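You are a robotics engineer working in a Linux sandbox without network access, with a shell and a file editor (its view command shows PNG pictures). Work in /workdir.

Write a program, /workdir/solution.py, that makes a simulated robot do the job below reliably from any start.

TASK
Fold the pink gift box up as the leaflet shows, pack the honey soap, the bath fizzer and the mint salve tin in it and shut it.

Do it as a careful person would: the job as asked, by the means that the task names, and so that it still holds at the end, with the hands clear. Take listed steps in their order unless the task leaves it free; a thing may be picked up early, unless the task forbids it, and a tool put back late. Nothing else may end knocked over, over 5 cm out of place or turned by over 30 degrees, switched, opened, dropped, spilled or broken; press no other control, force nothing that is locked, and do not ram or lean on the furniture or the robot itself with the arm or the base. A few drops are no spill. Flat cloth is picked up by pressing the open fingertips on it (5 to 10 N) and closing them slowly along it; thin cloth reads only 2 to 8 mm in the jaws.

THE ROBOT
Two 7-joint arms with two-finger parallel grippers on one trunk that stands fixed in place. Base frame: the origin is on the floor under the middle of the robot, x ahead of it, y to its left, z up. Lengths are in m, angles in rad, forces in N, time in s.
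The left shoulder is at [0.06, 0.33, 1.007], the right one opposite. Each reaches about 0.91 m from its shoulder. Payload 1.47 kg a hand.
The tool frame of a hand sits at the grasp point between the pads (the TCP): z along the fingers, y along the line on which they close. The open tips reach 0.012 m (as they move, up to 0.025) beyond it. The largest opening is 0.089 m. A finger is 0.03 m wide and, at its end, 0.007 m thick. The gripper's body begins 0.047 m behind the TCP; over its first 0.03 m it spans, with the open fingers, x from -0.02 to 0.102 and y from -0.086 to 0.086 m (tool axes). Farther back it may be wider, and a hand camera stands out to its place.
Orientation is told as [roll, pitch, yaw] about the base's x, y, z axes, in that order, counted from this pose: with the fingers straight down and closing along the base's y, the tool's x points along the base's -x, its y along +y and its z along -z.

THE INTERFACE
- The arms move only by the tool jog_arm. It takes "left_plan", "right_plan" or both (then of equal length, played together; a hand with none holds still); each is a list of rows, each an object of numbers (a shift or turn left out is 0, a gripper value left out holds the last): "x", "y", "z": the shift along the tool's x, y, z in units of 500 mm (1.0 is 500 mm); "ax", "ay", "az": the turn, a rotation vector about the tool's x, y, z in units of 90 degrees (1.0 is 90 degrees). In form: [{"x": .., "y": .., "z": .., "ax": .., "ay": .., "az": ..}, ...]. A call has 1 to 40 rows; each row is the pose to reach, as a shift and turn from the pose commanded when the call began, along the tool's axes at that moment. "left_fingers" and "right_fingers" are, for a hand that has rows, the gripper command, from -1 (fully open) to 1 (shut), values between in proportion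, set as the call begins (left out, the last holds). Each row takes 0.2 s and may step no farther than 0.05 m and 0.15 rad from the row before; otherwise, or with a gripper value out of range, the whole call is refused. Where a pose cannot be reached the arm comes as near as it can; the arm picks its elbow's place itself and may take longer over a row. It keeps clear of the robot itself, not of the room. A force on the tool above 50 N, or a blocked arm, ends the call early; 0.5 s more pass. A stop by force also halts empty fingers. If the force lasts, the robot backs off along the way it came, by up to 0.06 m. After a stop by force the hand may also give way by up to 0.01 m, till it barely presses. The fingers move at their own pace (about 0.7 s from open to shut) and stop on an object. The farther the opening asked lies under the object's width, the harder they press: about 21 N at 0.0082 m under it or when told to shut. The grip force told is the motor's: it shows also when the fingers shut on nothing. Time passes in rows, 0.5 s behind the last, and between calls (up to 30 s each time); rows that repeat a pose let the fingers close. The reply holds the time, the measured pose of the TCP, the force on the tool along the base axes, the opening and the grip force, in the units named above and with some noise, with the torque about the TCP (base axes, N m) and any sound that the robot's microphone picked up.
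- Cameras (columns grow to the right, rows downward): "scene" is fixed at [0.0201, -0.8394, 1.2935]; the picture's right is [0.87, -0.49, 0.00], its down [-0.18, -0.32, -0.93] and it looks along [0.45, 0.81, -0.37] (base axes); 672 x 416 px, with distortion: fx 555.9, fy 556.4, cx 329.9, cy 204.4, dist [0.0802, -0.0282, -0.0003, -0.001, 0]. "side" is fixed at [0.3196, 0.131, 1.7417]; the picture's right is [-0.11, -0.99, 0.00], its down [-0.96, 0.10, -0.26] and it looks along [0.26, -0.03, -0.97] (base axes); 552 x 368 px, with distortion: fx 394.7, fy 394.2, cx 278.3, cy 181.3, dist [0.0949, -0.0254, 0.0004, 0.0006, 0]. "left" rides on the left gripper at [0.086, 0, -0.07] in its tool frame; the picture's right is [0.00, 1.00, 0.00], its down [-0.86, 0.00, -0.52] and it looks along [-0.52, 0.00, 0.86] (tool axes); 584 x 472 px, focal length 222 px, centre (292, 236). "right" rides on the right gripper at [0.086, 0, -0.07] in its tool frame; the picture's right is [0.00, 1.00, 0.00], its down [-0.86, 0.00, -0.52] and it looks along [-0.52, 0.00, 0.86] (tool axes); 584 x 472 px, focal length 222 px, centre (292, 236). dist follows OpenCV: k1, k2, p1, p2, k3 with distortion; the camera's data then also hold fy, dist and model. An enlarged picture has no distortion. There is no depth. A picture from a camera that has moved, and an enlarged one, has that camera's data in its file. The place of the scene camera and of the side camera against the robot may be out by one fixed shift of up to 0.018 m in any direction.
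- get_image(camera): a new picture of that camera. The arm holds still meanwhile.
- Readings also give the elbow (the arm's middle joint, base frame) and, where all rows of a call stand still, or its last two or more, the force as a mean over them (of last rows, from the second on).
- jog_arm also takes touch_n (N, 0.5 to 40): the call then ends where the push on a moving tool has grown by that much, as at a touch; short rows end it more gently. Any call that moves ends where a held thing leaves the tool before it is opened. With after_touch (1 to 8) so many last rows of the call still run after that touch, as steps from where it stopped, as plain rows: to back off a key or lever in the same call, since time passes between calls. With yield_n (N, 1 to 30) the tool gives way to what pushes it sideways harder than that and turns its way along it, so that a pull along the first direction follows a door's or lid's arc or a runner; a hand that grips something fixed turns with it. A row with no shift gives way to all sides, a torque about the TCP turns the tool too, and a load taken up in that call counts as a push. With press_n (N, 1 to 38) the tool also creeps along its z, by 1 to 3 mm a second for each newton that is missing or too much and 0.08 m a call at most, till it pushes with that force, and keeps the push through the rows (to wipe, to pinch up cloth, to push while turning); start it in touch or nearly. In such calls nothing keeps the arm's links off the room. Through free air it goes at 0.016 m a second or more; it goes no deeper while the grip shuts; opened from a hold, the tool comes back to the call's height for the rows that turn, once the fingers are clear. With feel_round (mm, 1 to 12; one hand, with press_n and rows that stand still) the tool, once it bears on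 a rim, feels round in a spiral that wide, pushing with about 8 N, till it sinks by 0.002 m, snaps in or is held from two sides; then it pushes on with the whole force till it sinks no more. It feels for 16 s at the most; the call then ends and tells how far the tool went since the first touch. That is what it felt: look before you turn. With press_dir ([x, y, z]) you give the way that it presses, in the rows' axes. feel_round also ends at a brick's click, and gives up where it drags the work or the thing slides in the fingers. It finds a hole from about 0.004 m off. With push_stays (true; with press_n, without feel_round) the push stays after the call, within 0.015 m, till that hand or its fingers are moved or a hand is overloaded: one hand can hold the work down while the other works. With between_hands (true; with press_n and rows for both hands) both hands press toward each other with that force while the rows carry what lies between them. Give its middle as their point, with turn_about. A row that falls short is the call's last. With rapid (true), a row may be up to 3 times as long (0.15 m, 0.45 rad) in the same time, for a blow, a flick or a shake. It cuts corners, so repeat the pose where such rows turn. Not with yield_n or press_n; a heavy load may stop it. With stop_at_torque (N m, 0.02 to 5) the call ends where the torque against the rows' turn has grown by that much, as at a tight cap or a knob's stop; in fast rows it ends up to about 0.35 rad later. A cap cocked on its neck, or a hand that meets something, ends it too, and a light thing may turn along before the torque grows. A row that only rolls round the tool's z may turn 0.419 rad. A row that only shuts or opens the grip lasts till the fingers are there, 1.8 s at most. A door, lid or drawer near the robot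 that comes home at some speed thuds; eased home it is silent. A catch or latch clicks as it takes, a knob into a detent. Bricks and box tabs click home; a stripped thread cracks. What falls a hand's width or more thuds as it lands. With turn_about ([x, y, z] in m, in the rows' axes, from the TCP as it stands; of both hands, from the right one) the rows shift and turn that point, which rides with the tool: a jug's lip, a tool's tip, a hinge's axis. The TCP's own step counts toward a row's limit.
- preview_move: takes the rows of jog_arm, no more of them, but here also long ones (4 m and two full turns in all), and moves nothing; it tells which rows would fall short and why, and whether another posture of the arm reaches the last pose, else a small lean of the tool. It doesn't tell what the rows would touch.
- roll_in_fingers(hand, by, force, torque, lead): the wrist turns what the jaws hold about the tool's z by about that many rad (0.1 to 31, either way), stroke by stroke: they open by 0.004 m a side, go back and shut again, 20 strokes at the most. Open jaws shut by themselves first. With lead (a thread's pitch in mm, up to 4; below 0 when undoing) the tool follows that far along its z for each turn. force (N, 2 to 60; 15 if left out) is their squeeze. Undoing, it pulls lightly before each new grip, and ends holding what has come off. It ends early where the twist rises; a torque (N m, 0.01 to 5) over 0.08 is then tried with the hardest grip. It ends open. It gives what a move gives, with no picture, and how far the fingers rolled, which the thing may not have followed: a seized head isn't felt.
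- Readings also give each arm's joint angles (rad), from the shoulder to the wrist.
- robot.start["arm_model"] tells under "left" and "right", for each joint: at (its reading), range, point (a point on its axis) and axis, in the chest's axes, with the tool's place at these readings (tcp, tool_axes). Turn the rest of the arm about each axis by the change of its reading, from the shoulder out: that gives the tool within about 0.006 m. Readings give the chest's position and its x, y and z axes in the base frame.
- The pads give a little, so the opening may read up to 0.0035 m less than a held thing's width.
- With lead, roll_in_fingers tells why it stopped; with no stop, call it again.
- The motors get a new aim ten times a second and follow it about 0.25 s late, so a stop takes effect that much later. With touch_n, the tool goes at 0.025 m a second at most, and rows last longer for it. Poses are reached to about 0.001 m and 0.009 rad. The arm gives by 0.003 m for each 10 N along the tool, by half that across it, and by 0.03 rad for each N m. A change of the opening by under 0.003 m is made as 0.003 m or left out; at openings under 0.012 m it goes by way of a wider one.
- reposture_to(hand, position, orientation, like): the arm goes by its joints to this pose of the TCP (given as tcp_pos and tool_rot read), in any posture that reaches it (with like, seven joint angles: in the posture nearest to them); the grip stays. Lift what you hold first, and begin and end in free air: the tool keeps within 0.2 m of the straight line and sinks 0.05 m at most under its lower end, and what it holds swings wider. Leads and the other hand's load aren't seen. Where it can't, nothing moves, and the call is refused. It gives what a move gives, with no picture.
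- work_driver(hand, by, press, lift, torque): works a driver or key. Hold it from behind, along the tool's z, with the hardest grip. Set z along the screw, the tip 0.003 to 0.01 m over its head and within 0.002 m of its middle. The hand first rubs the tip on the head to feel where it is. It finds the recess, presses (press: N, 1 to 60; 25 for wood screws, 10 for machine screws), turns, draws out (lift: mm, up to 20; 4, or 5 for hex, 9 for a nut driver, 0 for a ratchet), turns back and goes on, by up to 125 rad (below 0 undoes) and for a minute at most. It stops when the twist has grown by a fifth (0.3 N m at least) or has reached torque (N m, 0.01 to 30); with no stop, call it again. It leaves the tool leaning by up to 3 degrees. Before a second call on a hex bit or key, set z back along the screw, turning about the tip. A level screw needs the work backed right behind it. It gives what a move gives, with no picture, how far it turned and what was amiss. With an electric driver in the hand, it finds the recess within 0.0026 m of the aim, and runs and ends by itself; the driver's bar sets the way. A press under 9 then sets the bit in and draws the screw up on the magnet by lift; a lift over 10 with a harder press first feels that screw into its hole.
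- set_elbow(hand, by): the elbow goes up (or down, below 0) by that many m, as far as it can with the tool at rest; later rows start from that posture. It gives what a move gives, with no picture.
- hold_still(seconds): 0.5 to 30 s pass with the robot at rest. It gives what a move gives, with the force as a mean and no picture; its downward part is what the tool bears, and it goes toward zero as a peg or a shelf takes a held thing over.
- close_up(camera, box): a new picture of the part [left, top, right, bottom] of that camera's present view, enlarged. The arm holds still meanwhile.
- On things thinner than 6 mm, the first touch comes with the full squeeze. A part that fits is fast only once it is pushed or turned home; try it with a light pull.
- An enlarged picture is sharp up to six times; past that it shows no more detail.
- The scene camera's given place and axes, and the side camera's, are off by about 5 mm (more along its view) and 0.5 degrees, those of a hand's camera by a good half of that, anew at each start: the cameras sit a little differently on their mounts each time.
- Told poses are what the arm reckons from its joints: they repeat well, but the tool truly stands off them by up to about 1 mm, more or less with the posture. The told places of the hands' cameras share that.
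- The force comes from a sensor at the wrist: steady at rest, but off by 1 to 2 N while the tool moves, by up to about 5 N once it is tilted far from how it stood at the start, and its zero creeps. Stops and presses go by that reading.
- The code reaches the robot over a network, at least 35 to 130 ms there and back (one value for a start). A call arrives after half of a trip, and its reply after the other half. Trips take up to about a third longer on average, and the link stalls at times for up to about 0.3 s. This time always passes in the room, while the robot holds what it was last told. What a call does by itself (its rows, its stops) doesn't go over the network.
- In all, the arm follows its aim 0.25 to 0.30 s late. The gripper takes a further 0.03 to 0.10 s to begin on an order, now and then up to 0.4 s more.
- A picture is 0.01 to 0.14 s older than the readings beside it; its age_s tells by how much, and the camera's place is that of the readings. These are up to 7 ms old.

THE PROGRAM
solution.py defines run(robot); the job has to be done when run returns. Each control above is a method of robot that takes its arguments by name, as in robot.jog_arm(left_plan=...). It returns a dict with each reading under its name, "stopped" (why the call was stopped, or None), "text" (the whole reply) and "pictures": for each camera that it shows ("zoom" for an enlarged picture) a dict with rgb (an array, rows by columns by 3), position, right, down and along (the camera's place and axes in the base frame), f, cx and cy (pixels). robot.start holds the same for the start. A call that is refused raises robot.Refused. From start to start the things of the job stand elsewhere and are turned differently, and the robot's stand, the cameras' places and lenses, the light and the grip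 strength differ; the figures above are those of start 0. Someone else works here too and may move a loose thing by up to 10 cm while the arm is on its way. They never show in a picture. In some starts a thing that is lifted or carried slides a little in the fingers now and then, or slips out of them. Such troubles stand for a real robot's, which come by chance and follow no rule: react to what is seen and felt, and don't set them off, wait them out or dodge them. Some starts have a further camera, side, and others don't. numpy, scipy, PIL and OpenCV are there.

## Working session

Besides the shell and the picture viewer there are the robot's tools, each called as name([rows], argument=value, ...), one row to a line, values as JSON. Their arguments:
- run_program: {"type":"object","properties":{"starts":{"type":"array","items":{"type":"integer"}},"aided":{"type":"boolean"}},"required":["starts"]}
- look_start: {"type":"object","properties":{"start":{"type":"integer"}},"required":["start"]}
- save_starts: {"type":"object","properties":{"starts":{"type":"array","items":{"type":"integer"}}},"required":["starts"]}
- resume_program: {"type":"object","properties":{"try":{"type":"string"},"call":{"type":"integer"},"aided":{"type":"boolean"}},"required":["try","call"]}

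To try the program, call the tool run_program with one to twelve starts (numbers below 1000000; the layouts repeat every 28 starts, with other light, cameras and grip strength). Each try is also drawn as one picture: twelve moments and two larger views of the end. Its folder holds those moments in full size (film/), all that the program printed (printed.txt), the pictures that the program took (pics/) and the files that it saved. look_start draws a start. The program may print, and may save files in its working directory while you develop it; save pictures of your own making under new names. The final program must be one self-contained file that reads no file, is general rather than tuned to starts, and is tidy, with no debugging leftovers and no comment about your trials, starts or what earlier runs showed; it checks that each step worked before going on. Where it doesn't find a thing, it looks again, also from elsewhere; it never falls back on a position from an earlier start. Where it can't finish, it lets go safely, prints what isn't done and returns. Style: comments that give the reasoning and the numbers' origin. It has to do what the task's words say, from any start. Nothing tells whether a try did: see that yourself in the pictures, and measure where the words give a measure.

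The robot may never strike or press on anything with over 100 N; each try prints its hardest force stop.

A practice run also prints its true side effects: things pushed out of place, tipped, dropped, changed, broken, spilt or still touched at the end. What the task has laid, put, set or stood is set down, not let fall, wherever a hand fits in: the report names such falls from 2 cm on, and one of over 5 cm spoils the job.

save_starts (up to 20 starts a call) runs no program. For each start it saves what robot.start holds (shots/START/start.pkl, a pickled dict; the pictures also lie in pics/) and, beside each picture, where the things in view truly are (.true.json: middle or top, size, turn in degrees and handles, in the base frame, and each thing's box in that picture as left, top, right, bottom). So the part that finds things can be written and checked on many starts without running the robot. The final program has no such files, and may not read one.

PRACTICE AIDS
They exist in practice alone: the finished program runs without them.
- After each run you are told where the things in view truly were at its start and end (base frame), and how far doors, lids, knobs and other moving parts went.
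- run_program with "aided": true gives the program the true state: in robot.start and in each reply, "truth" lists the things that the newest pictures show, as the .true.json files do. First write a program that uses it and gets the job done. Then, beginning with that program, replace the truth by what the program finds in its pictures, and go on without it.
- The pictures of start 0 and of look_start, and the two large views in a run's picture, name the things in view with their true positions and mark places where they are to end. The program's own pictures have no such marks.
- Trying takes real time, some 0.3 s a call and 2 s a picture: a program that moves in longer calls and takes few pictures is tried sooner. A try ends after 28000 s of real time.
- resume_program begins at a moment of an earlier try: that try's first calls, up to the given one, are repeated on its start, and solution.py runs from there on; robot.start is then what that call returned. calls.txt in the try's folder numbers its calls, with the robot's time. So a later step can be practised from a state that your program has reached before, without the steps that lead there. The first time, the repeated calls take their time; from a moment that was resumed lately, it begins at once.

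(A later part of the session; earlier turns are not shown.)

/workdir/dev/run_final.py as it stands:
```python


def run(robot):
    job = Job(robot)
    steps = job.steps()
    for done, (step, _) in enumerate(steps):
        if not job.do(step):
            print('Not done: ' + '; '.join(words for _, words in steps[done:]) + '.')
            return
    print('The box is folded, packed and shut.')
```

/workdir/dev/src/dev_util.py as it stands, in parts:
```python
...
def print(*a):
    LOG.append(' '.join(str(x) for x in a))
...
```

```bash
cd /workdir && python3 dev/final.py && python3 -c "import solution; print('imports', hasattr(solution,'run'))" && grep -c -E "DEV|FORCE_BLIND|FIRST_PICTURES|open\(" solution.py; diff dev/bak/solution_076.py solution.py | grep -c '^[<>]'; diff dev/bak/solution_076.py solution.py
```

```text
WORD 396 for earlier in poses[-2::-1]:
WORD 397 posture = self.chain.solve(earlier, posture, relax=5)[0]
undefined set()
unused {'run', '_'}
attrs never read set()
self attrs never set set()
2006 lines
imports True
0
97
234a235,236
>     A hand is blind if over a third of its picture is burnt out, as the card then looks as white as the table. The
>     scene camera takes its camera's part, and cast and mount are then that one's.
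243a246
>         self.blind = np.mean(rig.first_pictures[name]['rgb'].min(axis=2) > 250) > 1 / 3
265,267c268,277
<     def look(self):
<         picture = self.rig.call('get_image', camera=self.name)['pictures'][self.name]
<         return View(self, picture)
---
>     def look(self, spot):
>         """A picture that shows a spot. Enlarged twice, the scene camera's is about as fine as a hand's from 250 mm."""
>         if not self.blind:
>             return View(self, self.rig.call('get_image', camera=self.name)['pictures'][self.name])
>         scene = self.rig.first_pictures['scene']
>         x, y, z = np.array([scene[k] for k in ('right', 'down', 'along')]) @ (spot / 1000 - scene['position'])
>         half = vec(*scene['rgb'].shape[1::-1]) / 2
>         corner = np.clip(vec(scene['cx'], scene['cy']) + scene['f'] * vec(x, y) / z - half / 2, 0, half)
>         part = [int(pixel) for pixel in (*corner, *corner + half)]
>         return View(self, self.rig.call('close_up', camera='scene', box=part)['pictures']['zoom'])
410a421
>         self.first_pictures = start['pictures']
446a458
> SUNK = 15  # at this angle of the back wall the flap is 60 mm up, and the hand that pinches it is 52 from axis to side
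566c578,579
< MOUNT_DOUBT = [3, 3, 7, 0.3, 0.3, 0.3]
---
> # The scene camera may be out by 18 mm more.
> MOUNT_DOUBT, SCENE_DOUBT = [3, 3, 7, 0.3, 0.3, 0.3], [12, 12, 15, 0.5, 0.5, 0.5]
647c660
<             for block in blocks[2:] if hand is self.hand else blocks:
---
>             for block in blocks[2:] if hand is self.hand and not hand.blind else blocks:
743c756,757
<         doubt = np.r_[15, 15, height, 5, list(loose.values()), MOUNT_DOUBT * len(mounts)]
---
>         doubt = np.r_[15, 15, height, 5, list(loose.values()),
>                       *[SCENE_DOUBT if hand.blind else MOUNT_DOUBT for hand in mounts]]
853c867
<         the soap's pale ends. A find counts for less the farther it is from the camera and from the last known place.
---
>         the soap's pale ends. A find counts for less the coarser its picture and the farther from its last place.
860,861c874,876
<                 away = np.linalg.norm(middle - view.origin)
<                 if 900 < cv2.contourArea(np.float32(rim[:, :2])) < 7000 and away < 650:
---
>                 coarse = np.linalg.norm(middle - view.origin) / view.focal  # mm a pixel
>                 most = 11000 if view.hand.blind else 7000  # the scene camera sees the good's sides as well
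>                 if 900 < cv2.contourArea(np.float32(rim[:, :2])) < most and coarse < 2.93:
865c880
<                     best = max(best, (share - away / 4000 - moved / 2000, frame), key=lambda b: b[0])
---
>                     best = max(best, (share - coarse / 18 - moved / 2000, frame), key=lambda b: b[0])
994c1009
<         view = hand.look()
---
>         view = hand.look(self.box.point((0, 50, 50)))
1007a1023,1030
>     def look_down(self, hand, other, height):
>         """Locate the box from straight above, which only a hand that isn't blind can do."""
>         if hand.blind:
>             hand, other = other, hand
>         self.withdraw(other)
>         self.over_box(hand, 0, height)
>         return self.locate(hand)
> 
1016c1039
<             view = self.left.look()
---
>             view = self.left.look(self.box.origin)
1036c1059
<             frame = good.find([self.right.look()], self.level)
---
>             frame = good.find([self.right.look(vec(x, y, self.level))], self.level)
1051,1052c1074,1076
<                 views += [hand.look() for hand in self.rig.hands]
<             fit = Fit(views, search_box(views, {}, self.box, range(0, 360, 5), 400), {}, height=30)
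---
>                 views += [hand.look(self.box.origin) for hand in self.rig.hands]
>             near = [view for view in views if not view.hand.blind]
>             fit = Fit(near, search_box(near, {}, self.box, range(0, 360, 5), 400), {}, height=30)
1053a1078,1081
>                 for view in views[-2:]:
>                     if view.hand.blind:  # the scene camera is too far out for a Fit, so it is first set right roughly
>                         seeming = search_box([view], {}, fit.box, [fit.box.yaw], 100)
>                         view.hand.mount[:3] = (fit.box.origin - seeming.origin) @ view.axes
1088,1090c1116,1123
<         """The flat blank is a target of known size. Three close views of it tell how each camera sits on its hand."""
<         for hand in self.rig.hands:
<             views = []
---
>         """The flat blank is a target of known size. Three close views of it tell how each camera sits on its hand.
> 
>         The scene camera has one view only, so it comes last and is fitted together with the hand's views.
>         """
>         views, hands = [], sorted(self.rig.hands, key=lambda h: h.blind)
>         self.withdraw(hands[1])
>         for hand in hands:
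>             views = views if hand.blind else []
1093c1126
<                 views.append(hand.look())
---
>                 views.append(hand.look(self.box.origin))
1158c1191,1192
<             expected, good.frame = good.frame, good.find([hand.look()], self.level) or self.hunt(good)
---
>             expected = good.frame
>             good.frame = good.find([hand.look(expected.origin)], self.level) or self.hunt(good)
1665a1700,1701
>             edge = self.box.local(hand.where(fingertip(hand.aim[1], Y, 2 * 6.3)))
>             check(edge[1] > -77, 'the fingers are sliding off the rim')  # within 2 mm of its corner
1748,1749c1784,1788
<         """The back wall creeps under the lid's weight, so it is measured before each pinch, from above the part."""
<         self.work_on('back', part)
---
>         """The back wall creeps under the lid's weight, so it is measured before each pinch, from above the part.
> 
>         Seen from the scene camera's low angle, its shapes look too much alike; there it is only followed as it creeps.
>         """
>         self.work_on(*[part] if self.left.blind else ['back', part])
1786a1826
>         check(hung > SUNK, 'the back wall has sunk')
1812c1852,1854
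<         if not self.right.loaded:
---
>         if self.angles['back'] <= SUNK:
>             self.back_wall()
>         elif not self.right.loaded:
1842,1843c1884
<         self.over_box(self.right)
<         view = self.locate(self.right)
---
>         view = self.look_down(self.right, self.left, 180)
1915,1918c1956,1957
<         self.withdraw(self.right)
<         self.over_box(self.left, 0, 240)
<         view = self.locate(self.left)
<         self.withdraw(self.left)
---
>         view = self.look_down(self.left, self.right, 240)
>         self.withdraw(view.hand)
```

```bash
cd /workdir && cp solution.py dev/bak/solution_088.py && rm -rf dev/bak/src_088 && cp -r dev/src dev/bak/src_088 && ls -d runs/*start11[5-7]*
```

```text
runs/077_start1150
runs/077_start1151
runs/077_start1152
runs/077_start1153
runs/077_start1154
runs/077_start1155
runs/077_start1156
runs/079_start1150
runs/084_start1150
```

run_program(starts=[1150,1157,1158,1159,1160,1161,1162,1163,1164,1165,1166,1167])

```text
start 1150: the program ran to its end; ended at 1081 s after 536 calls; force stops 0; side effects: none; picture: runs/088_start1150/film.png
truly, at the start (base frame, m): pink gift box middle [0.614, 0.183, 0.741], turned 31.0 degrees; honey soap middle [0.49, -0.191, 0.75], turned 27.0 degrees; pink gift box inside top [0.613, 0.185, 0.743], turned 31.0 degrees; bath fizzer middle [0.809, -0.039, 0.75], turned 98.0 degrees; mint salve tin middle [0.473, 0.011, 0.749], turned -44.0 degrees; pink gift box left lid wing middle [0.419, 0.312, 0.741], turned to 0.0 degrees (shut 90.0, open 0.0); pink gift box left back ear middle [0.464, 0.217, 0.741], turned to 0.0 degrees (shut 90.0, open 0.0); pink gift box lid middle [0.507, 0.361, 0.741], turned to 0.0 degrees (shut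 90.0, open 0.0); pink gift box back wall middle [0.559, 0.274, 0.741], turned to -0.0 degrees (shut 90.0, open 0.0); pink gift box left side middle [0.518, 0.126, 0.741], turned to 0.0 degrees (shut 90.0, open 0.0); pink gift box lid flap middle [0.457, 0.444, 0.741], turned to 0.0 degrees (shut 90.0, open 0.0); pink gift box right lid wing middle [0.591, 0.416, 0.741], turned to 0.0 degrees (shut 90.0, open 0.0); pink gift box right back ear middle [0.654, 0.331, 0.741], turned to 0.0 degrees (shut 90.0, open 0.0); pink gift box right side middle [0.709, 0.241, 0.741], turned to 0.0 degrees (shut 90.0, open 0.0); pink gift box left front ear middle [0.574, 0.034, 0.741], turned to -0.0 degrees (shut 90.0, open 0.0); pink gift box front wall middle [0.668, 0.092, 0.741], turned to -0.0 degrees (shut 90.0, open 0.0)
truly, at the end (base frame, m): pink gift box middle [0.514, 0.103, 0.741], turned 0.0 degrees; honey soap middle [0.478, 0.099, 0.753], turned 90.0 degrees; pink gift box inside top [0.514, 0.104, 0.743], turned 0.0 degrees; bath fizzer middle [0.55, 0.073, 0.753], turned 172.0 degrees; mint salve tin middle [0.549, 0.129, 0.753], turned 29.0 degrees; pink gift box left back ear middle [0.455, 0.182, 0.766], turned to 89.4 degrees (shut 90.0, open 0.0); pink gift box back wall middle [0.515, 0.185, 0.766], turned to 87.4 degrees (shut 90.0, open 0.0); pink gift box right back ear middle [0.574, 0.181, 0.766], turned to 89.4 degrees (shut 90.0, open 0.0); pink gift box lid middle [0.514, 0.11, 0.791], turned to 92.2 degrees (shut 90.0, open 0.0); pink gift box left lid wing middle [0.432, 0.107, 0.772], turned to 88.3 degrees (shut 90.0, open 0.0); pink gift box left side middle [0.427, 0.103, 0.766], turned to 89.2 degrees (shut 90.0, open 0.0); pink gift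 box right lid wing middle [0.597, 0.106, 0.772], turned to 87.7 degrees (shut 90.0, open 0.0); pink gift box right side middle [0.601, 0.102, 0.766], turned to 89.2 degrees (shut 90.0, open 0.0); pink gift box wall top middle [0.514, 0.024, 0.791], turned to 88.5 degrees (shut 90.0, open 0.0); pink gift box left front ear middle [0.456, 0.025, 0.766], turned to 89.6 degrees (shut 90.0, open 0.0); pink gift box front wall middle [0.514, 0.021, 0.766], turned to 89.4 degrees (shut 90.0, open 0.0)
truly, parts that move: pink gift box left lid wing turns from 90 (shut) to 0 (open) degrees: 0 at the start, 0 to 148.7 on the way, 88.3 at the end; pink gift box left back ear turns from 90 (shut) to 0 (open) degrees: 0 at the start, -24.2 to 146.1 on the way, 89.4 at the end; pink gift box lid turns from 90 (shut) to 0 (open) degrees: 0 at the start, -2.8 to 92.2 on the way, 92.2 at the end; pink gift box back wall turns from 90 (shut) to 0 (open) degrees: -0 at the start, -1.9 to 90.5 on the way, 87.4 at the end; pink gift box left side turns from 90 (shut) to 0 (open) degrees: 0 at the start, 0 to 146.4 on the way, 89.2 at the end; pink gift box lid flap turns from 90 (shut) to 0 (open) degrees: 0 at the start, -2.4 to 121.2 on the way, 87.4 at the end; pink gift box right lid wing turns from 90 (shut) to 0 (open) degrees: 0 at the start, 0 to 146.9 on the way, 87.7 at the end; pink gift box right back ear turns from 90 (shut) to 0 (open) degrees: 0 at the start, -24.6 to 145.8 on the way, 89.4 at the end
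The box is folded, packed and shut.

start 1157: the program ran to its end; ended at 1106 s after 538 calls; force stops 0; side effects: none; picture: runs/088_start1157/film.png
truly, at the start (base frame, m): pink gift box middle [0.678, 0.324, 0.741], turned 33.0 degrees; honey soap middle [0.589, -0.122, 0.75], turned -77.0 degrees; pink gift box inside top [0.677, 0.325, 0.743], turned 33.0 degrees; bath fizzer middle [0.723, -0.143, 0.75], turned 131.0 degrees; mint salve tin middle [0.62, -0.032, 0.749], turned -67.0 degrees; pink gift box left back ear middle [0.528, 0.353, 0.741], turned to 0.0 degrees (shut 90.0, open 0.0); pink gift box left side middle [0.585, 0.264, 0.741], turned to 0.0 degrees (shut 90.0, open 0.0); pink gift box left lid wing middle [0.48, 0.447, 0.741], turned to 0.0 degrees (shut 90.0, open 0.0); pink gift box left front ear middle [0.643, 0.174, 0.741], turned to -0.0 degrees (shut 90.0, open 0.0); pink gift box back wall middle [0.621, 0.413, 0.741], turned to -0.0 degrees (shut 90.0, open 0.0); pink gift box lid middle [0.566, 0.498, 0.741], turned to -0.0 degrees (shut 90.0, open 0.0); pink gift box front wall middle [0.736, 0.235, 0.741], turned to -0.0 degrees (shut 90.0, open 0.0); pink gift box wall top middle [0.751, 0.211, 0.741], turned to -0.0 degrees (shut 90.0, open 0.0); pink gift box inner wall middle [0.766, 0.188, 0.741], turned to 0.0 degrees (shut 90.0, open 0.0); pink gift box right back ear middle [0.715, 0.473, 0.741], turned to 0.0 degrees (shut 90.0, open 0.0); pink gift box lid flap middle [0.514, 0.58, 0.741], turned to 0.0 degrees (shut 90.0, open 0.0)
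truly, at the end (base frame, m): pink gift box middle [0.567, 0.103, 0.741], turned 0.0 degrees; honey soap middle [0.529, 0.098, 0.753], turned -89.0 degrees; bath fizzer middle [0.601, 0.077, 0.753], turned -139.0 degrees; mint salve tin middle [0.601, 0.136, 0.753], turned 7.0 degrees; pink gift box left back ear middle [0.507, 0.182, 0.766], turned to 89.4 degrees (shut 90.0, open 0.0); pink gift box back wall middle [0.567, 0.186, 0.766], turned to 87.4 degrees (shut 90.0, open 0.0); pink gift box right back ear middle [0.626, 0.182, 0.766], turned to 89.4 degrees (shut 90.0, open 0.0); pink gift box left lid wing middle [0.484, 0.107, 0.772], turned to 87.8 degrees (shut 90.0, open 0.0); pink gift box left side middle [0.48, 0.103, 0.766], turned to 89.4 degrees (shut 90.0, open 0.0); pink gift box lid middle [0.567, 0.111, 0.791], turned to 92.0 degrees (shut 90.0, open 0.0); pink gift box left front ear middle [0.51, 0.025, 0.766], turned to 89.6 degrees (shut 90.0, open 0.0)
truly, parts that move: pink gift box left back ear turns from 90 (shut) to 0 (open) degrees: 0 at the start, -23.6 to 146.7 on the way, 89.4 at the end; pink gift box left side turns from 90 (shut) to 0 (open) degrees: 0 at the start, 0 to 146.1 on the way, 89.4 at the end; pink gift box left lid wing turns from 90 (shut) to 0 (open) degrees: 0 at the start, 0 to 147.6 on the way, 87.8 at the end; pink gift box left front ear turns from 90 (shut) to 0 (open) degrees: -0 at the start, -23.2 to 146.4 on the way, 89.6 at the end; pink gift box back wall turns from 90 (shut) to 0 (open) degrees: -0 at the start, -1.9 to 90.5 on the way, 87.4 at the end; pink gift box lid turns from 90 (shut) to 0 (open) degrees: -0 at the start, -2.6 to 92 on the way, 92 at the end; pink gift box front wall turns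 from 90 (shut) to 0 (open) degrees: -0 at the start, -0 to 91.3 on the way, 89.4 at the end; pink gift box wall top turns from 90 (shut) to 0 (open) degrees: -0 at the start, -0 to 97.5 on the way, 90.7 at the end
Trouble: the right hand was stopped (stopped in row 2 (right hand): the held thing left the tool; the commanded pose is now the measured one). Letting go.
The box is folded, packed and shut.

start 1158: the program ran to its end; ended at 1057 s after 505 calls; force stops 0; side effects: none; picture: runs/088_start1158/film.png
truly, at the start (base frame, m): pink gift box middle [0.523, 0.258, 0.741], turned -8.0 degrees; honey soap middle [0.79, -0.087, 0.75], turned -171.0 degrees; pink gift box inside top [0.523, 0.26, 0.743], turned -8.0 degrees; bath fizzer middle [0.522, -0.067, 0.75], turned -91.0 degrees; mint salve tin middle [0.614, 0.027, 0.749], turned -169.0 degrees; pink gift box left side middle [0.413, 0.273, 0.741], turned to 0.0 degrees (shut 90.0, open 0.0); pink gift box left front ear middle [0.399, 0.167, 0.741], turned to -0.0 degrees (shut 90.0, open 0.0); pink gift box front wall middle [0.509, 0.153, 0.741], turned to -0.0 degrees (shut 90.0, open 0.0); pink gift box left back ear middle [0.427, 0.378, 0.741], turned to 0.0 degrees (shut 90.0, open 0.0); pink gift box wall top middle [0.505, 0.125, 0.741], turned to -0.0 degrees (shut 90.0, open 0.0); pink gift box inner wall middle [0.502, 0.098, 0.741], turned to 0.0 degrees (shut 90.0, open 0.0); pink gift box back wall middle [0.537, 0.364, 0.741], turned to -0.0 degrees (shut 90.0, open 0.0); pink gift box right side middle [0.633, 0.244, 0.741], turned to 0.0 degrees (shut 90.0, open 0.0); pink gift box right front ear middle [0.619, 0.137, 0.741], turned to -0.0 degrees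 (shut 90.0, open 0.0); pink gift box left lid wing middle [0.451, 0.48, 0.741], turned to 0.0 degrees (shut 90.0, open 0.0); pink gift box lid middle [0.551, 0.464, 0.741], turned to 0.0 degrees (shut 90.0, open 0.0)
truly, at the end (base frame, m): pink gift box middle [0.517, 0.104, 0.741], turned 0.0 degrees; honey soap middle [0.481, 0.099, 0.753], turned -90.0 degrees; pink gift box inside top [0.517, 0.105, 0.743], turned 0.0 degrees; bath fizzer middle [0.553, 0.076, 0.753], turned -15.0 degrees; mint salve tin middle [0.552, 0.134, 0.753], turned -94.0 degrees; pink gift box left back ear middle [0.458, 0.182, 0.766], turned to 89.4 degrees (shut 90.0, open 0.0); pink gift box back wall middle [0.517, 0.186, 0.766], turned to 87.4 degrees (shut 90.0, open 0.0); pink gift box right back ear middle [0.577, 0.182, 0.766], turned to 89.4 degrees (shut 90.0, open 0.0); pink gift box lid middle [0.517, 0.111, 0.79], turned to 92.9 degrees (shut 90.0, open 0.0); pink gift box left lid wing middle [0.435, 0.108, 0.771], turned to 87.9 degrees (shut 90.0, open 0.0); pink gift box left side middle [0.431, 0.104, 0.766], turned to 89.5 degrees (shut 90.0, open 0.0); pink gift box right lid wing middle [0.6, 0.108, 0.771], turned to 87.8 degrees (shut 90.0, open 0.0); pink gift box right side middle [0.604, 0.104, 0.766], turned to 89.5 degrees (shut 90.0, open 0.0); pink gift box wall top middle [0.517, 0.025, 0.79], turned to 91.5 degrees (shut 90.0, open 0.0); pink gift box left front ear middle [0.46, 0.025, 0.766], turned to 89.6 degrees (shut 90.0, open 0.0); pink gift box front wall middle [0.517, 0.022, 0.766], turned to 89.4 degrees (shut 90.0, open 0.0)
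truly, parts that move: pink gift box left side turns from 90 (shut) to 0 (open) degrees: 0 at the start, 0 to 146.1 on the way, 89.5 at the end; pink gift box left front ear turns from 90 (shut) to 0 (open) degrees: -0 at the start, -23.1 to 146.4 on the way, 89.6 at the end; pink gift box front wall turns from 90 (shut) to 0 (open) degrees: -0 at the start, -0 to 90.6 on the way, 89.4 at the end; pink gift box left back ear turns from 90 (shut) to 0 (open) degrees: 0 at the start, -23.5 to 146.4 on the way, 89.4 at the end; pink gift box wall top turns from 90 (shut) to 0 (open) degrees: -0 at the start, -0 to 98.3 on the way, 91.5 at the end; pink gift box inner wall turns from 90 (shut) to 0 (open) degrees: 0 at the start, 0 to 109.5 on the way, 87.7 at the end; pink gift box back wall turns from 90 (shut) to 0 (open) degrees: -0 at the start, -1.9 to 90.5 on the way, 87.4 at the end; pink gift box right side turns from 90 (shut) to 0 (open) degrees: 0 at the start, 0 to 147.1 on the way, 89.5 at the end
The box is folded, packed and shut.

start 1159: the program ran to its end; ended at 1091 s after 541 calls; force stops 0; side effects: none; picture: runs/088_start1159/film.png
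truly, at the start (base frame, m): pink gift box middle [0.605, 0.283, 0.741], turned 8.0 degrees; honey soap middle [0.596, -0.03, 0.75], turned -136.0 degrees; pink gift box inside top [0.605, 0.285, 0.743], turned 8.0 degrees; bath fizzer middle [0.733, -0.054, 0.75], turned 33.0 degrees; mint salve tin middle [0.502, 0.063, 0.749], turned 123.0 degrees; pink gift box left back ear middle [0.481, 0.372, 0.741], turned to 0.0 degrees (shut 90.0, open 0.0); pink gift box left side middle [0.495, 0.268, 0.741], turned to 0.0 degrees (shut 90.0, open 0.0); pink gift box left lid wing middle [0.476, 0.477, 0.741], turned to 0.0 degrees (shut 90.0, open 0.0); pink gift box back wall middle [0.591, 0.388, 0.741], turned to -0.0 degrees (shut 90.0, open 0.0); pink gift box left front ear middle [0.511, 0.161, 0.741], turned to -0.0 degrees (shut 90.0, open 0.0); pink gift box lid middle [0.576, 0.488, 0.741], turned to 0.0 degrees (shut 90.0, open 0.0); pink gift box front wall middle [0.62, 0.178, 0.741], turned to -0.0 degrees (shut 90.0, open 0.0); pink gift box inner wall middle [0.628, 0.123, 0.741], turned to 0.0 degrees (shut 90.0, open 0.0); pink gift box lid flap middle [0.563, 0.584, 0.741], turned to 0.0 degrees (shut 90.0, open 0.0); pink gift box wall top middle [0.624, 0.15, 0.741], turned to -0.0 degrees (shut 90.0, open 0.0); pink gift box right back ear middle [0.7, 0.403, 0.741], turned to 0.0 degrees (shut 90.0, open 0.0)
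truly, at the end (base frame, m): pink gift box middle [0.517, 0.102, 0.741], turned 0.0 degrees; honey soap middle [0.481, 0.094, 0.753], turned -90.0 degrees; pink gift box inside top [0.517, 0.103, 0.743], turned 0.0 degrees; bath fizzer middle [0.552, 0.074, 0.753], turned 94.0 degrees; mint salve tin middle [0.552, 0.131, 0.753], turned -157.0 degrees; pink gift box left back ear middle [0.457, 0.18, 0.766], turned to 89.4 degrees (shut 90.0, open 0.0); pink gift box back wall middle [0.517, 0.184, 0.766], turned to 87.8 degrees (shut 90.0, open 0.0); pink gift box right back ear middle [0.576, 0.18, 0.766], turned to 89.4 degrees (shut 90.0, open 0.0); pink gift box lid middle [0.517, 0.109, 0.791], turned to 91.8 degrees (shut 90.0, open 0.0); pink gift box left lid wing middle [0.435, 0.105, 0.772], turned to 88.7 degrees (shut 90.0, open 0.0); pink gift box left side middle [0.43, 0.102, 0.766], turned to 89.2 degrees (shut 90.0, open 0.0); pink gift box right lid wing middle [0.6, 0.105, 0.772], turned to 87.7 degrees (shut 90.0, open 0.0); pink gift box wall top middle [0.517, 0.023, 0.791], turned to 88.2 degrees (shut 90.0, open 0.0); pink gift box right side middle [0.604, 0.102, 0.766], turned to 89.2 degrees (shut 90.0, open 0.0); pink gift box left front ear middle [0.46, 0.023, 0.766], turned to 89.6 degrees (shut 90.0, open 0.0); pink gift box front wall middle [0.517, 0.02, 0.766], turned to 89.4 degrees (shut 90.0, open 0.0)
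truly, parts that move: pink gift box left back ear turns from 90 (shut) to 0 (open) degrees: 0 at the start, -23.5 to 145.8 on the way, 89.4 at the end; pink gift box left side turns from 90 (shut) to 0 (open) degrees: 0 at the start, 0 to 146.1 on the way, 89.2 at the end; pink gift box left lid wing turns from 90 (shut) to 0 (open) degrees: 0 at the start, 0 to 148.9 on the way, 88.7 at the end; pink gift box back wall turns from 90 (shut) to 0 (open) degrees: -0 at the start, -1.9 to 90.5 on the way, 87.8 at the end; pink gift box left front ear turns from 90 (shut) to 0 (open) degrees: -0 at the start, -23.1 to 146.6 on the way, 89.6 at the end; pink gift box lid turns from 90 (shut) to 0 (open) degrees: 0 at the start, -2.5 to 91.8 on the way, 91.8 at the end; pink gift box front wall turns from 90 (shut) to 0 (open) degrees: -0 at the start, -0 to 90.6 on the way, 89.4 at the end; pink gift box inner wall turns from 90 (shut) to 0 (open) degrees: 0 at the start, 0 to 108.7 on the way, 90.9 at the end
Trouble: the right hand was stopped (stopped in row 10 (right hand): the held thing left the tool; the commanded pose is now the measured one). Letting go.
Trouble: the right hand was stopped (stopped in row 5 (right hand): the held thing left the tool; the commanded pose is now the measured one). Letting go.
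The box is folded, packed and shut.

start 1160: the program ran to its end; ended at 1055 s after 521 calls; force stops 0; side effects: none; picture: runs/088_start1160/film.png
truly, at the start (base frame, m): pink gift box middle [0.597, 0.195, 0.741], turned -35.0 degrees; honey soap middle [0.513, -0.072, 0.75], turned 137.0 degrees; pink gift box inside top [0.598, 0.196, 0.743], turned -35.0 degrees; bath fizzer middle [0.418, -0.231, 0.75], turned 62.0 degrees; mint salve tin middle [0.662, -0.069, 0.749], turned -36.0 degrees; pink gift box left side middle [0.506, 0.259, 0.741], turned to 0.0 degrees (shut 90.0, open 0.0); pink gift box left front ear middle [0.444, 0.171, 0.741], turned to -0.0 degrees (shut 90.0, open 0.0); pink gift box front wall middle [0.535, 0.108, 0.741], turned to -0.0 degrees (shut 90.0, open 0.0); pink gift box wall top middle [0.519, 0.085, 0.741], turned to -0.0 degrees (shut 90.0, open 0.0); pink gift box inner wall middle [0.504, 0.063, 0.741], turned to 0.0 degrees (shut 90.0, open 0.0); pink gift box left back ear middle [0.567, 0.345, 0.741], turned to 0.0 degrees (shut 90.0, open 0.0); pink gift box back wall middle [0.658, 0.282, 0.741], turned to -0.0 degrees (shut 90.0, open 0.0); pink gift box right side middle [0.688, 0.131, 0.741], turned to 0.0 degrees (shut 90.0, open 0.0); pink gift box right front ear middle [0.625, 0.043, 0.741], turned to -0.0 degrees (shut 90.0, open 0.0); pink gift box left lid wing middle [0.636, 0.425, 0.741], turned to 0.0 degrees (shut 90.0, open 0.0); pink gift box right back ear middle [0.749, 0.217, 0.741], turned to 0.0 degrees (shut 90.0, open 0.0)
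truly, at the end (base frame, m): pink gift box middle [0.516, 0.101, 0.741], turned 0.0 degrees; honey soap middle [0.48, 0.098, 0.753], turned -90.0 degrees; pink gift box inside top [0.516, 0.103, 0.743], turned 0.0 degrees; bath fizzer middle [0.551, 0.073, 0.753], turned 122.0 degrees; mint salve tin middle [0.551, 0.132, 0.753], turned 39.0 degrees; pink gift box back wall middle [0.516, 0.184, 0.766], turned to 87.4 degrees (shut 90.0, open 0.0); pink gift box right back ear middle [0.575, 0.18, 0.766], turned to 89.4 degrees (shut 90.0, open 0.0); pink gift box lid middle [0.516, 0.108, 0.791], turned to 92.3 degrees (shut 90.0, open 0.0); pink gift box left lid wing middle [0.433, 0.105, 0.772], turned to 88.0 degrees (shut 90.0, open 0.0); pink gift box left side middle [0.429, 0.102, 0.766], turned to 89.2 degrees (shut 90.0, open 0.0); pink gift box right lid wing middle [0.599, 0.105, 0.772], turned to 87.7 degrees (shut 90.0, open 0.0); pink gift box wall top middle [0.516, 0.023, 0.791], turned to 89.6 degrees (shut 90.0, open 0.0); pink gift box right side middle [0.603, 0.101, 0.766], turned to 89.2 degrees (shut 90.0, open 0.0); pink gift box left front ear middle [0.458, 0.023, 0.766], turned to 89.6 degrees (shut 90.0, open 0.0); pink gift box front wall middle [0.516, 0.019, 0.766], turned to 89.4 degrees (shut 90.0, open 0.0)
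truly, parts that move: pink gift box left side turns from 90 (shut) to 0 (open) degrees: 0 at the start, 0 to 146 on the way, 89.2 at the end; pink gift box left front ear turns from 90 (shut) to 0 (open) degrees: -0 at the start, -22.8 to 146.1 on the way, 89.6 at the end; pink gift box front wall turns from 90 (shut) to 0 (open) degrees: -0 at the start, -0 to 90.6 on the way, 89.4 at the end; pink gift box wall top turns from 90 (shut) to 0 (open) degrees: -0 at the start, -0 to 98.2 on the way, 89.6 at the end; pink gift box inner wall turns from 90 (shut) to 0 (open) degrees: 0 at the start, -1.6 to 109.7 on the way, 89.6 at the end; pink gift box left back ear turns from 90 (shut) to 0 (open) degrees: 0 at the start, -23.2 to 146.5 on the way, 89.4 at the end; pink gift box back wall turns from 90 (shut) to 0 (open) degrees: -0 at the start, -1.9 to 90.5 on the way, 87.4 at the end; pink gift box right side turns from 90 (shut) to 0 (open) degrees: 0 at the start, 0 to 146.8 on the way, 89.2 at the end
Trouble: the right hand was stopped (stopped in row 13 (right hand): the held thing left the tool; the commanded pose is now the measured one). Letting go.
The box is folded, packed and shut.

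start 1161: the program ran to its end; ended at 1046 s after 517 calls; force stops 0; side effects: none; picture: runs/088_start1161/film.png
truly, at the start (base frame, m): pink gift box middle [0.635, 0.327, 0.741], turned 19.0 degrees; honey soap middle [0.566, 0.001, 0.75], turned 93.0 degrees; pink gift box inside top [0.635, 0.328, 0.743], turned 19.0 degrees; bath fizzer middle [0.765, -0.069, 0.75], turned -72.0 degrees; mint salve tin middle [0.644, -0.172, 0.749], turned -78.0 degrees; pink gift box left side middle [0.53, 0.29, 0.741], turned to 0.0 degrees (shut 90.0, open 0.0); pink gift box left front ear middle [0.566, 0.189, 0.741], turned to -0.0 degrees (shut 90.0, open 0.0); pink gift box left back ear middle [0.495, 0.39, 0.741], turned to 0.0 degrees (shut 90.0, open 0.0); pink gift box inner wall middle [0.689, 0.174, 0.741], turned to 0.0 degrees (shut 90.0, open 0.0); pink gift box front wall middle [0.67, 0.227, 0.741], turned to -0.0 degrees (shut 90.0, open 0.0); pink gift box wall top middle [0.68, 0.2, 0.741], turned to -0.0 degrees (shut 90.0, open 0.0); pink gift box left lid wing middle [0.47, 0.492, 0.741], turned to 0.0 degrees (shut 90.0, open 0.0); pink gift box back wall middle [0.6, 0.427, 0.741], turned to -0.0 degrees (shut 90.0, open 0.0)
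truly, at the end (base frame, m): pink gift box middle [0.517, 0.104, 0.741], turned 0.0 degrees; honey soap middle [0.48, 0.098, 0.753], turned 90.0 degrees; pink gift box inside top [0.517, 0.105, 0.743], turned 0.0 degrees; bath fizzer middle [0.551, 0.077, 0.753], turned -11.0 degrees; mint salve tin middle [0.55, 0.135, 0.753], turned -22.0 degrees; pink gift box left back ear middle [0.458, 0.182, 0.766], turned to 89.4 degrees (shut 90.0, open 0.0); pink gift box back wall middle [0.517, 0.186, 0.766], turned to 87.4 degrees (shut 90.0, open 0.0); pink gift box right back ear middle [0.576, 0.182, 0.766], turned to 89.4 degrees (shut 90.0, open 0.0); pink gift box lid middle [0.517, 0.111, 0.791], turned to 92.4 degrees (shut 90.0, open 0.0); pink gift box left lid wing middle [0.435, 0.107, 0.772], turned to 88.0 degrees (shut 90.0, open 0.0); pink gift box left side middle [0.43, 0.103, 0.766], turned to 89.4 degrees (shut 90.0, open 0.0); pink gift box right lid wing middle [0.6, 0.108, 0.772], turned to 87.8 degrees (shut 90.0, open 0.0); pink gift box right side middle [0.604, 0.104, 0.766], turned to 89.4 degrees (shut 90.0, open 0.0); pink gift box wall top middle [0.517, 0.025, 0.79], turned to 90.8 degrees (shut 90.0, open 0.0); pink gift box left front ear middle [0.46, 0.025, 0.766], turned to 89.6 degrees (shut 90.0, open 0.0); pink gift box front wall middle [0.517, 0.022, 0.766], turned to 89.4 degrees (shut 90.0, open 0.0)
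truly, parts that move: pink gift box left side turns from 90 (shut) to 0 (open) degrees: 0 at the start, 0 to 146.6 on the way, 89.4 at the end; pink gift box left front ear turns from 90 (shut) to 0 (open) degrees: -0 at the start, -24.5 to 146.6 on the way, 89.6 at the end; pink gift box left back ear turns from 90 (shut) to 0 (open) degrees: 0 at the start, -24.9 to 146.5 on the way, 89.4 at the end; pink gift box inner wall turns from 90 (shut) to 0 (open) degrees: 0 at the start, 0 to 109.4 on the way, 88.4 at the end; pink gift box front wall turns from 90 (shut) to 0 (open) degrees: -0 at the start, -0 to 90.6 on the way, 89.4 at the end; pink gift box wall top turns from 90 (shut) to 0 (open) degrees: -0 at the start, -0 to 98.4 on the way, 90.8 at the end; pink gift box left lid wing turns from 90 (shut) to 0 (open) degrees: 0 at the start, 0 to 147.9 on the way, 88 at the end; pink gift box back wall turns from 90 (shut) to 0 (open) degrees: -0 at the start, -1.8 to 90.5 on the way, 87.4 at the end
The box is folded, packed and shut.

start 1162: the program ran to its end; ended at 1032 s after 506 calls; force stops 0; side effects: none; picture: runs/088_start1162/film.png
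truly, at the start (base frame, m): pink gift box middle [0.643, 0.063, 0.741], turned 34.0 degrees; honey soap middle [0.585, -0.335, 0.75], turned 94.0 degrees; pink gift box inside top [0.642, 0.065, 0.743], turned 34.0 degrees; bath fizzer middle [0.517, -0.131, 0.75], turned 59.0 degrees; mint salve tin middle [0.616, -0.194, 0.749], turned 143.0 degrees; pink gift box left lid wing middle [0.442, 0.183, 0.741], turned to 0.0 degrees (shut 90.0, open 0.0); pink gift box left back ear middle [0.492, 0.09, 0.741], turned to 0.0 degrees (shut 90.0, open 0.0); pink gift box lid middle [0.528, 0.236, 0.741], turned to 0.0 degrees (shut 90.0, open 0.0); pink gift box back wall middle [0.584, 0.152, 0.741], turned to -0.0 degrees (shut 90.0, open 0.0); pink gift box left side middle [0.55, 0.002, 0.741], turned to 0.0 degrees (shut 90.0, open 0.0); pink gift box lid flap middle [0.475, 0.317, 0.741], turned to 0.0 degrees (shut 90.0, open 0.0); pink gift box right lid wing middle [0.611, 0.295, 0.741], turned to 0.0 degrees (shut 90.0, open 0.0); pink gift box right back ear middle [0.677, 0.213, 0.741], turned to 0.0 degrees (shut 90.0, open 0.0); pink gift box left front ear middle [0.61, -0.087, 0.741], turned to -0.0 degrees (shut 90.0, open 0.0); pink gift box right side middle [0.735, 0.125, 0.741], turned to 0.0 degrees (shut 90.0, open 0.0); pink gift box front wall middle [0.702, -0.025, 0.741], turned to -0.0 degrees (shut 90.0, open 0.0)
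truly, at the end (base frame, m): pink gift box middle [0.517, 0.101, 0.741], turned 0.0 degrees; honey soap middle [0.481, 0.099, 0.753], turned 90.0 degrees; pink gift box inside top [0.517, 0.103, 0.743], turned 0.0 degrees; bath fizzer middle [0.552, 0.071, 0.753], turned 133.0 degrees; mint salve tin middle [0.553, 0.13, 0.753], turned -157.0 degrees; pink gift box left back ear middle [0.458, 0.18, 0.766], turned to 89.5 degrees (shut 90.0, open 0.0); pink gift box back wall middle [0.518, 0.184, 0.766], turned to 87.4 degrees (shut 90.0, open 0.0); pink gift box right back ear middle [0.577, 0.179, 0.766], turned to 89.5 degrees (shut 90.0, open 0.0); pink gift box lid middle [0.517, 0.108, 0.791], turned to 92.0 degrees (shut 90.0, open 0.0); pink gift box left lid wing middle [0.435, 0.105, 0.772], turned to 87.8 degrees (shut 90.0, open 0.0); pink gift box left side middle [0.43, 0.101, 0.766], turned to 89.2 degrees (shut 90.0, open 0.0); pink gift box right lid wing middle [0.6, 0.104, 0.772], turned to 87.7 degrees (shut 90.0, open 0.0); pink gift box wall top middle [0.517, 0.022, 0.791], turned to 87.4 degrees (shut 90.0, open 0.0); pink gift box right side middle [0.604, 0.1, 0.766], turned to 89.2 degrees (shut 90.0, open 0.0); pink gift box left front ear middle [0.459, 0.023, 0.766], turned to 89.6 degrees (shut 90.0, open 0.0); pink gift box front wall middle [0.517, 0.019, 0.766], turned to 89.4 degrees (shut 90.0, open 0.0)
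truly, parts that move: pink gift box left lid wing turns from 90 (shut) to 0 (open) degrees: 0 at the start, -0.1 to 147.6 on the way, 87.8 at the end; pink gift box left back ear turns from 90 (shut) to 0 (open) degrees: 0 at the start, -24.5 to 146.5 on the way, 89.5 at the end; pink gift box lid turns from 90 (shut) to 0 (open) degrees: 0 at the start, -2.6 to 92 on the way, 92 at the end; pink gift box back wall turns from 90 (shut) to 0 (open) degrees: -0 at the start, -1.9 to 90.5 on the way, 87.4 at the end; pink gift box left side turns from 90 (shut) to 0 (open) degrees: 0 at the start, 0 to 146.5 on the way, 89.2 at the end; pink gift box lid flap turns from 90 (shut) to 0 (open) degrees: 0 at the start, -2.3 to 121.4 on the way, 87.5 at the end; pink gift box right lid wing turns from 90 (shut) to 0 (open) degrees: 0 at the start, 0 to 147 on the way, 87.7 at the end; pink gift box right back ear turns from 90 (shut) to 0 (open) degrees: 0 at the start, -25.1 to 145.4 on the way, 89.5 at the end
The box is folded, packed and shut.

start 1163: the program ran to its end; ended at 1031 s after 489 calls; force stops 0; side effects: none; picture: runs/088_start1163/film.png
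truly, at the start (base frame, m): pink gift box middle [0.566, 0.034, 0.741], turned -15.0 degrees; honey soap middle [0.509, -0.253, 0.75], turned -142.0 degrees; pink gift box inside top [0.567, 0.035, 0.743], turned -15.0 degrees; bath fizzer middle [0.744, -0.252, 0.75], turned 139.0 degrees; mint salve tin middle [0.813, -0.101, 0.749], turned -97.0 degrees; pink gift box inner wall middle [0.525, -0.123, 0.741], turned to 0.0 degrees (shut 90.0, open 0.0); pink gift box wall top middle [0.532, -0.096, 0.741], turned to -0.0 degrees (shut 90.0, open 0.0); pink gift box left front ear middle [0.431, -0.042, 0.741], turned to -0.0 degrees (shut 90.0, open 0.0); pink gift box front wall middle [0.539, -0.069, 0.741], turned to -0.0 degrees (shut 90.0, open 0.0); pink gift box left side middle [0.459, 0.062, 0.741], turned to -0.0 degrees (shut 90.0, open 0.0); pink gift box left back ear middle [0.486, 0.164, 0.741], turned to 0.0 degrees (shut 90.0, open 0.0); pink gift box right front ear middle [0.646, -0.099, 0.741], turned to -0.0 degrees (shut 90.0, open 0.0); pink gift box back wall middle [0.593, 0.136, 0.741], turned to -0.0 degrees (shut 90.0, open 0.0); pink gift box left lid wing middle [0.523, 0.263, 0.741], turned to 0.0 degrees (shut 90.0, open 0.0); pink gift box lid middle [0.619, 0.234, 0.741], turned to 0.0 degrees (shut 90.0, open 0.0); pink gift box right side middle [0.674, 0.005, 0.741], turned to 0.0 degrees (shut 90.0, open 0.0)
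truly, at the end (base frame, m): pink gift box middle [0.515, 0.1, 0.741], turned 0.0 degrees; honey soap middle [0.479, 0.09, 0.753], turned -90.0 degrees; pink gift box inside top [0.515, 0.101, 0.743], turned 0.0 degrees; bath fizzer middle [0.551, 0.071, 0.753], turned -161.0 degrees; mint salve tin middle [0.55, 0.127, 0.753], turned -39.0 degrees; pink gift box left back ear middle [0.455, 0.178, 0.766], turned to 89.4 degrees (shut 90.0, open 0.0); pink gift box back wall middle [0.515, 0.182, 0.766], turned to 87.8 degrees (shut 90.0, open 0.0); pink gift box right back ear middle [0.574, 0.178, 0.766], turned to 89.4 degrees (shut 90.0, open 0.0); pink gift box lid middle [0.515, 0.106, 0.791], turned to 92.1 degrees (shut 90.0, open 0.0); pink gift box left lid wing middle [0.432, 0.103, 0.772], turned to 88.2 degrees (shut 90.0, open 0.0); pink gift box left side middle [0.428, 0.099, 0.766], turned to 89.2 degrees (shut 90.0, open 0.0); pink gift box right lid wing middle [0.598, 0.104, 0.772], turned to 87.7 degrees (shut 90.0, open 0.0); pink gift box wall top middle [0.515, 0.021, 0.791], turned to 88.6 degrees (shut 90.0, open 0.0); pink gift box right side middle [0.602, 0.1, 0.766], turned to 89.2 degrees (shut 90.0, open 0.0); pink gift box left front ear middle [0.458, 0.021, 0.766], turned to 89.6 degrees (shut 90.0, open 0.0); pink gift box front wall middle [0.515, 0.018, 0.766], turned to 89.4 degrees (shut 90.0, open 0.0)
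truly, parts that move: pink gift box inner wall turns from 90 (shut) to 0 (open) degrees: 0 at the start, 0 to 109.4 on the way, 90.6 at the end; pink gift box wall top turns from 90 (shut) to 0 (open) degrees: -0 at the start, -0 to 98.3 on the way, 88.6 at the end; pink gift box left front ear turns from 90 (shut) to 0 (open) degrees: -0 at the start, -24.1 to 147.1 on the way, 89.6 at the end; pink gift box front wall turns from 90 (shut) to 0 (open) degrees: -0 at the start, -0 to 90.6 on the way, 89.4 at the end; pink gift box left side turns from 90 (shut) to 0 (open) degrees: -0 at the start, -0 to 146.5 on the way, 89.2 at the end; pink gift box left back ear turns from 90 (shut) to 0 (open) degrees: 0 at the start, -24.5 to 146.2 on the way, 89.4 at the end; pink gift box right front ear turns from 90 (shut) to 0 (open) degrees: -0 at the start, -24.3 to 145.3 on the way, 89.6 at the end; pink gift box back wall turns from 90 (shut) to 0 (open) degrees: -0 at the start, -1.9 to 90.5 on the way, 87.8 at the end
The box is folded, packed and shut.

start 1164: the program ran to its end; ended at 1032 s after 499 calls; force stops 0; side effects: none; picture: runs/088_start1164/film.png
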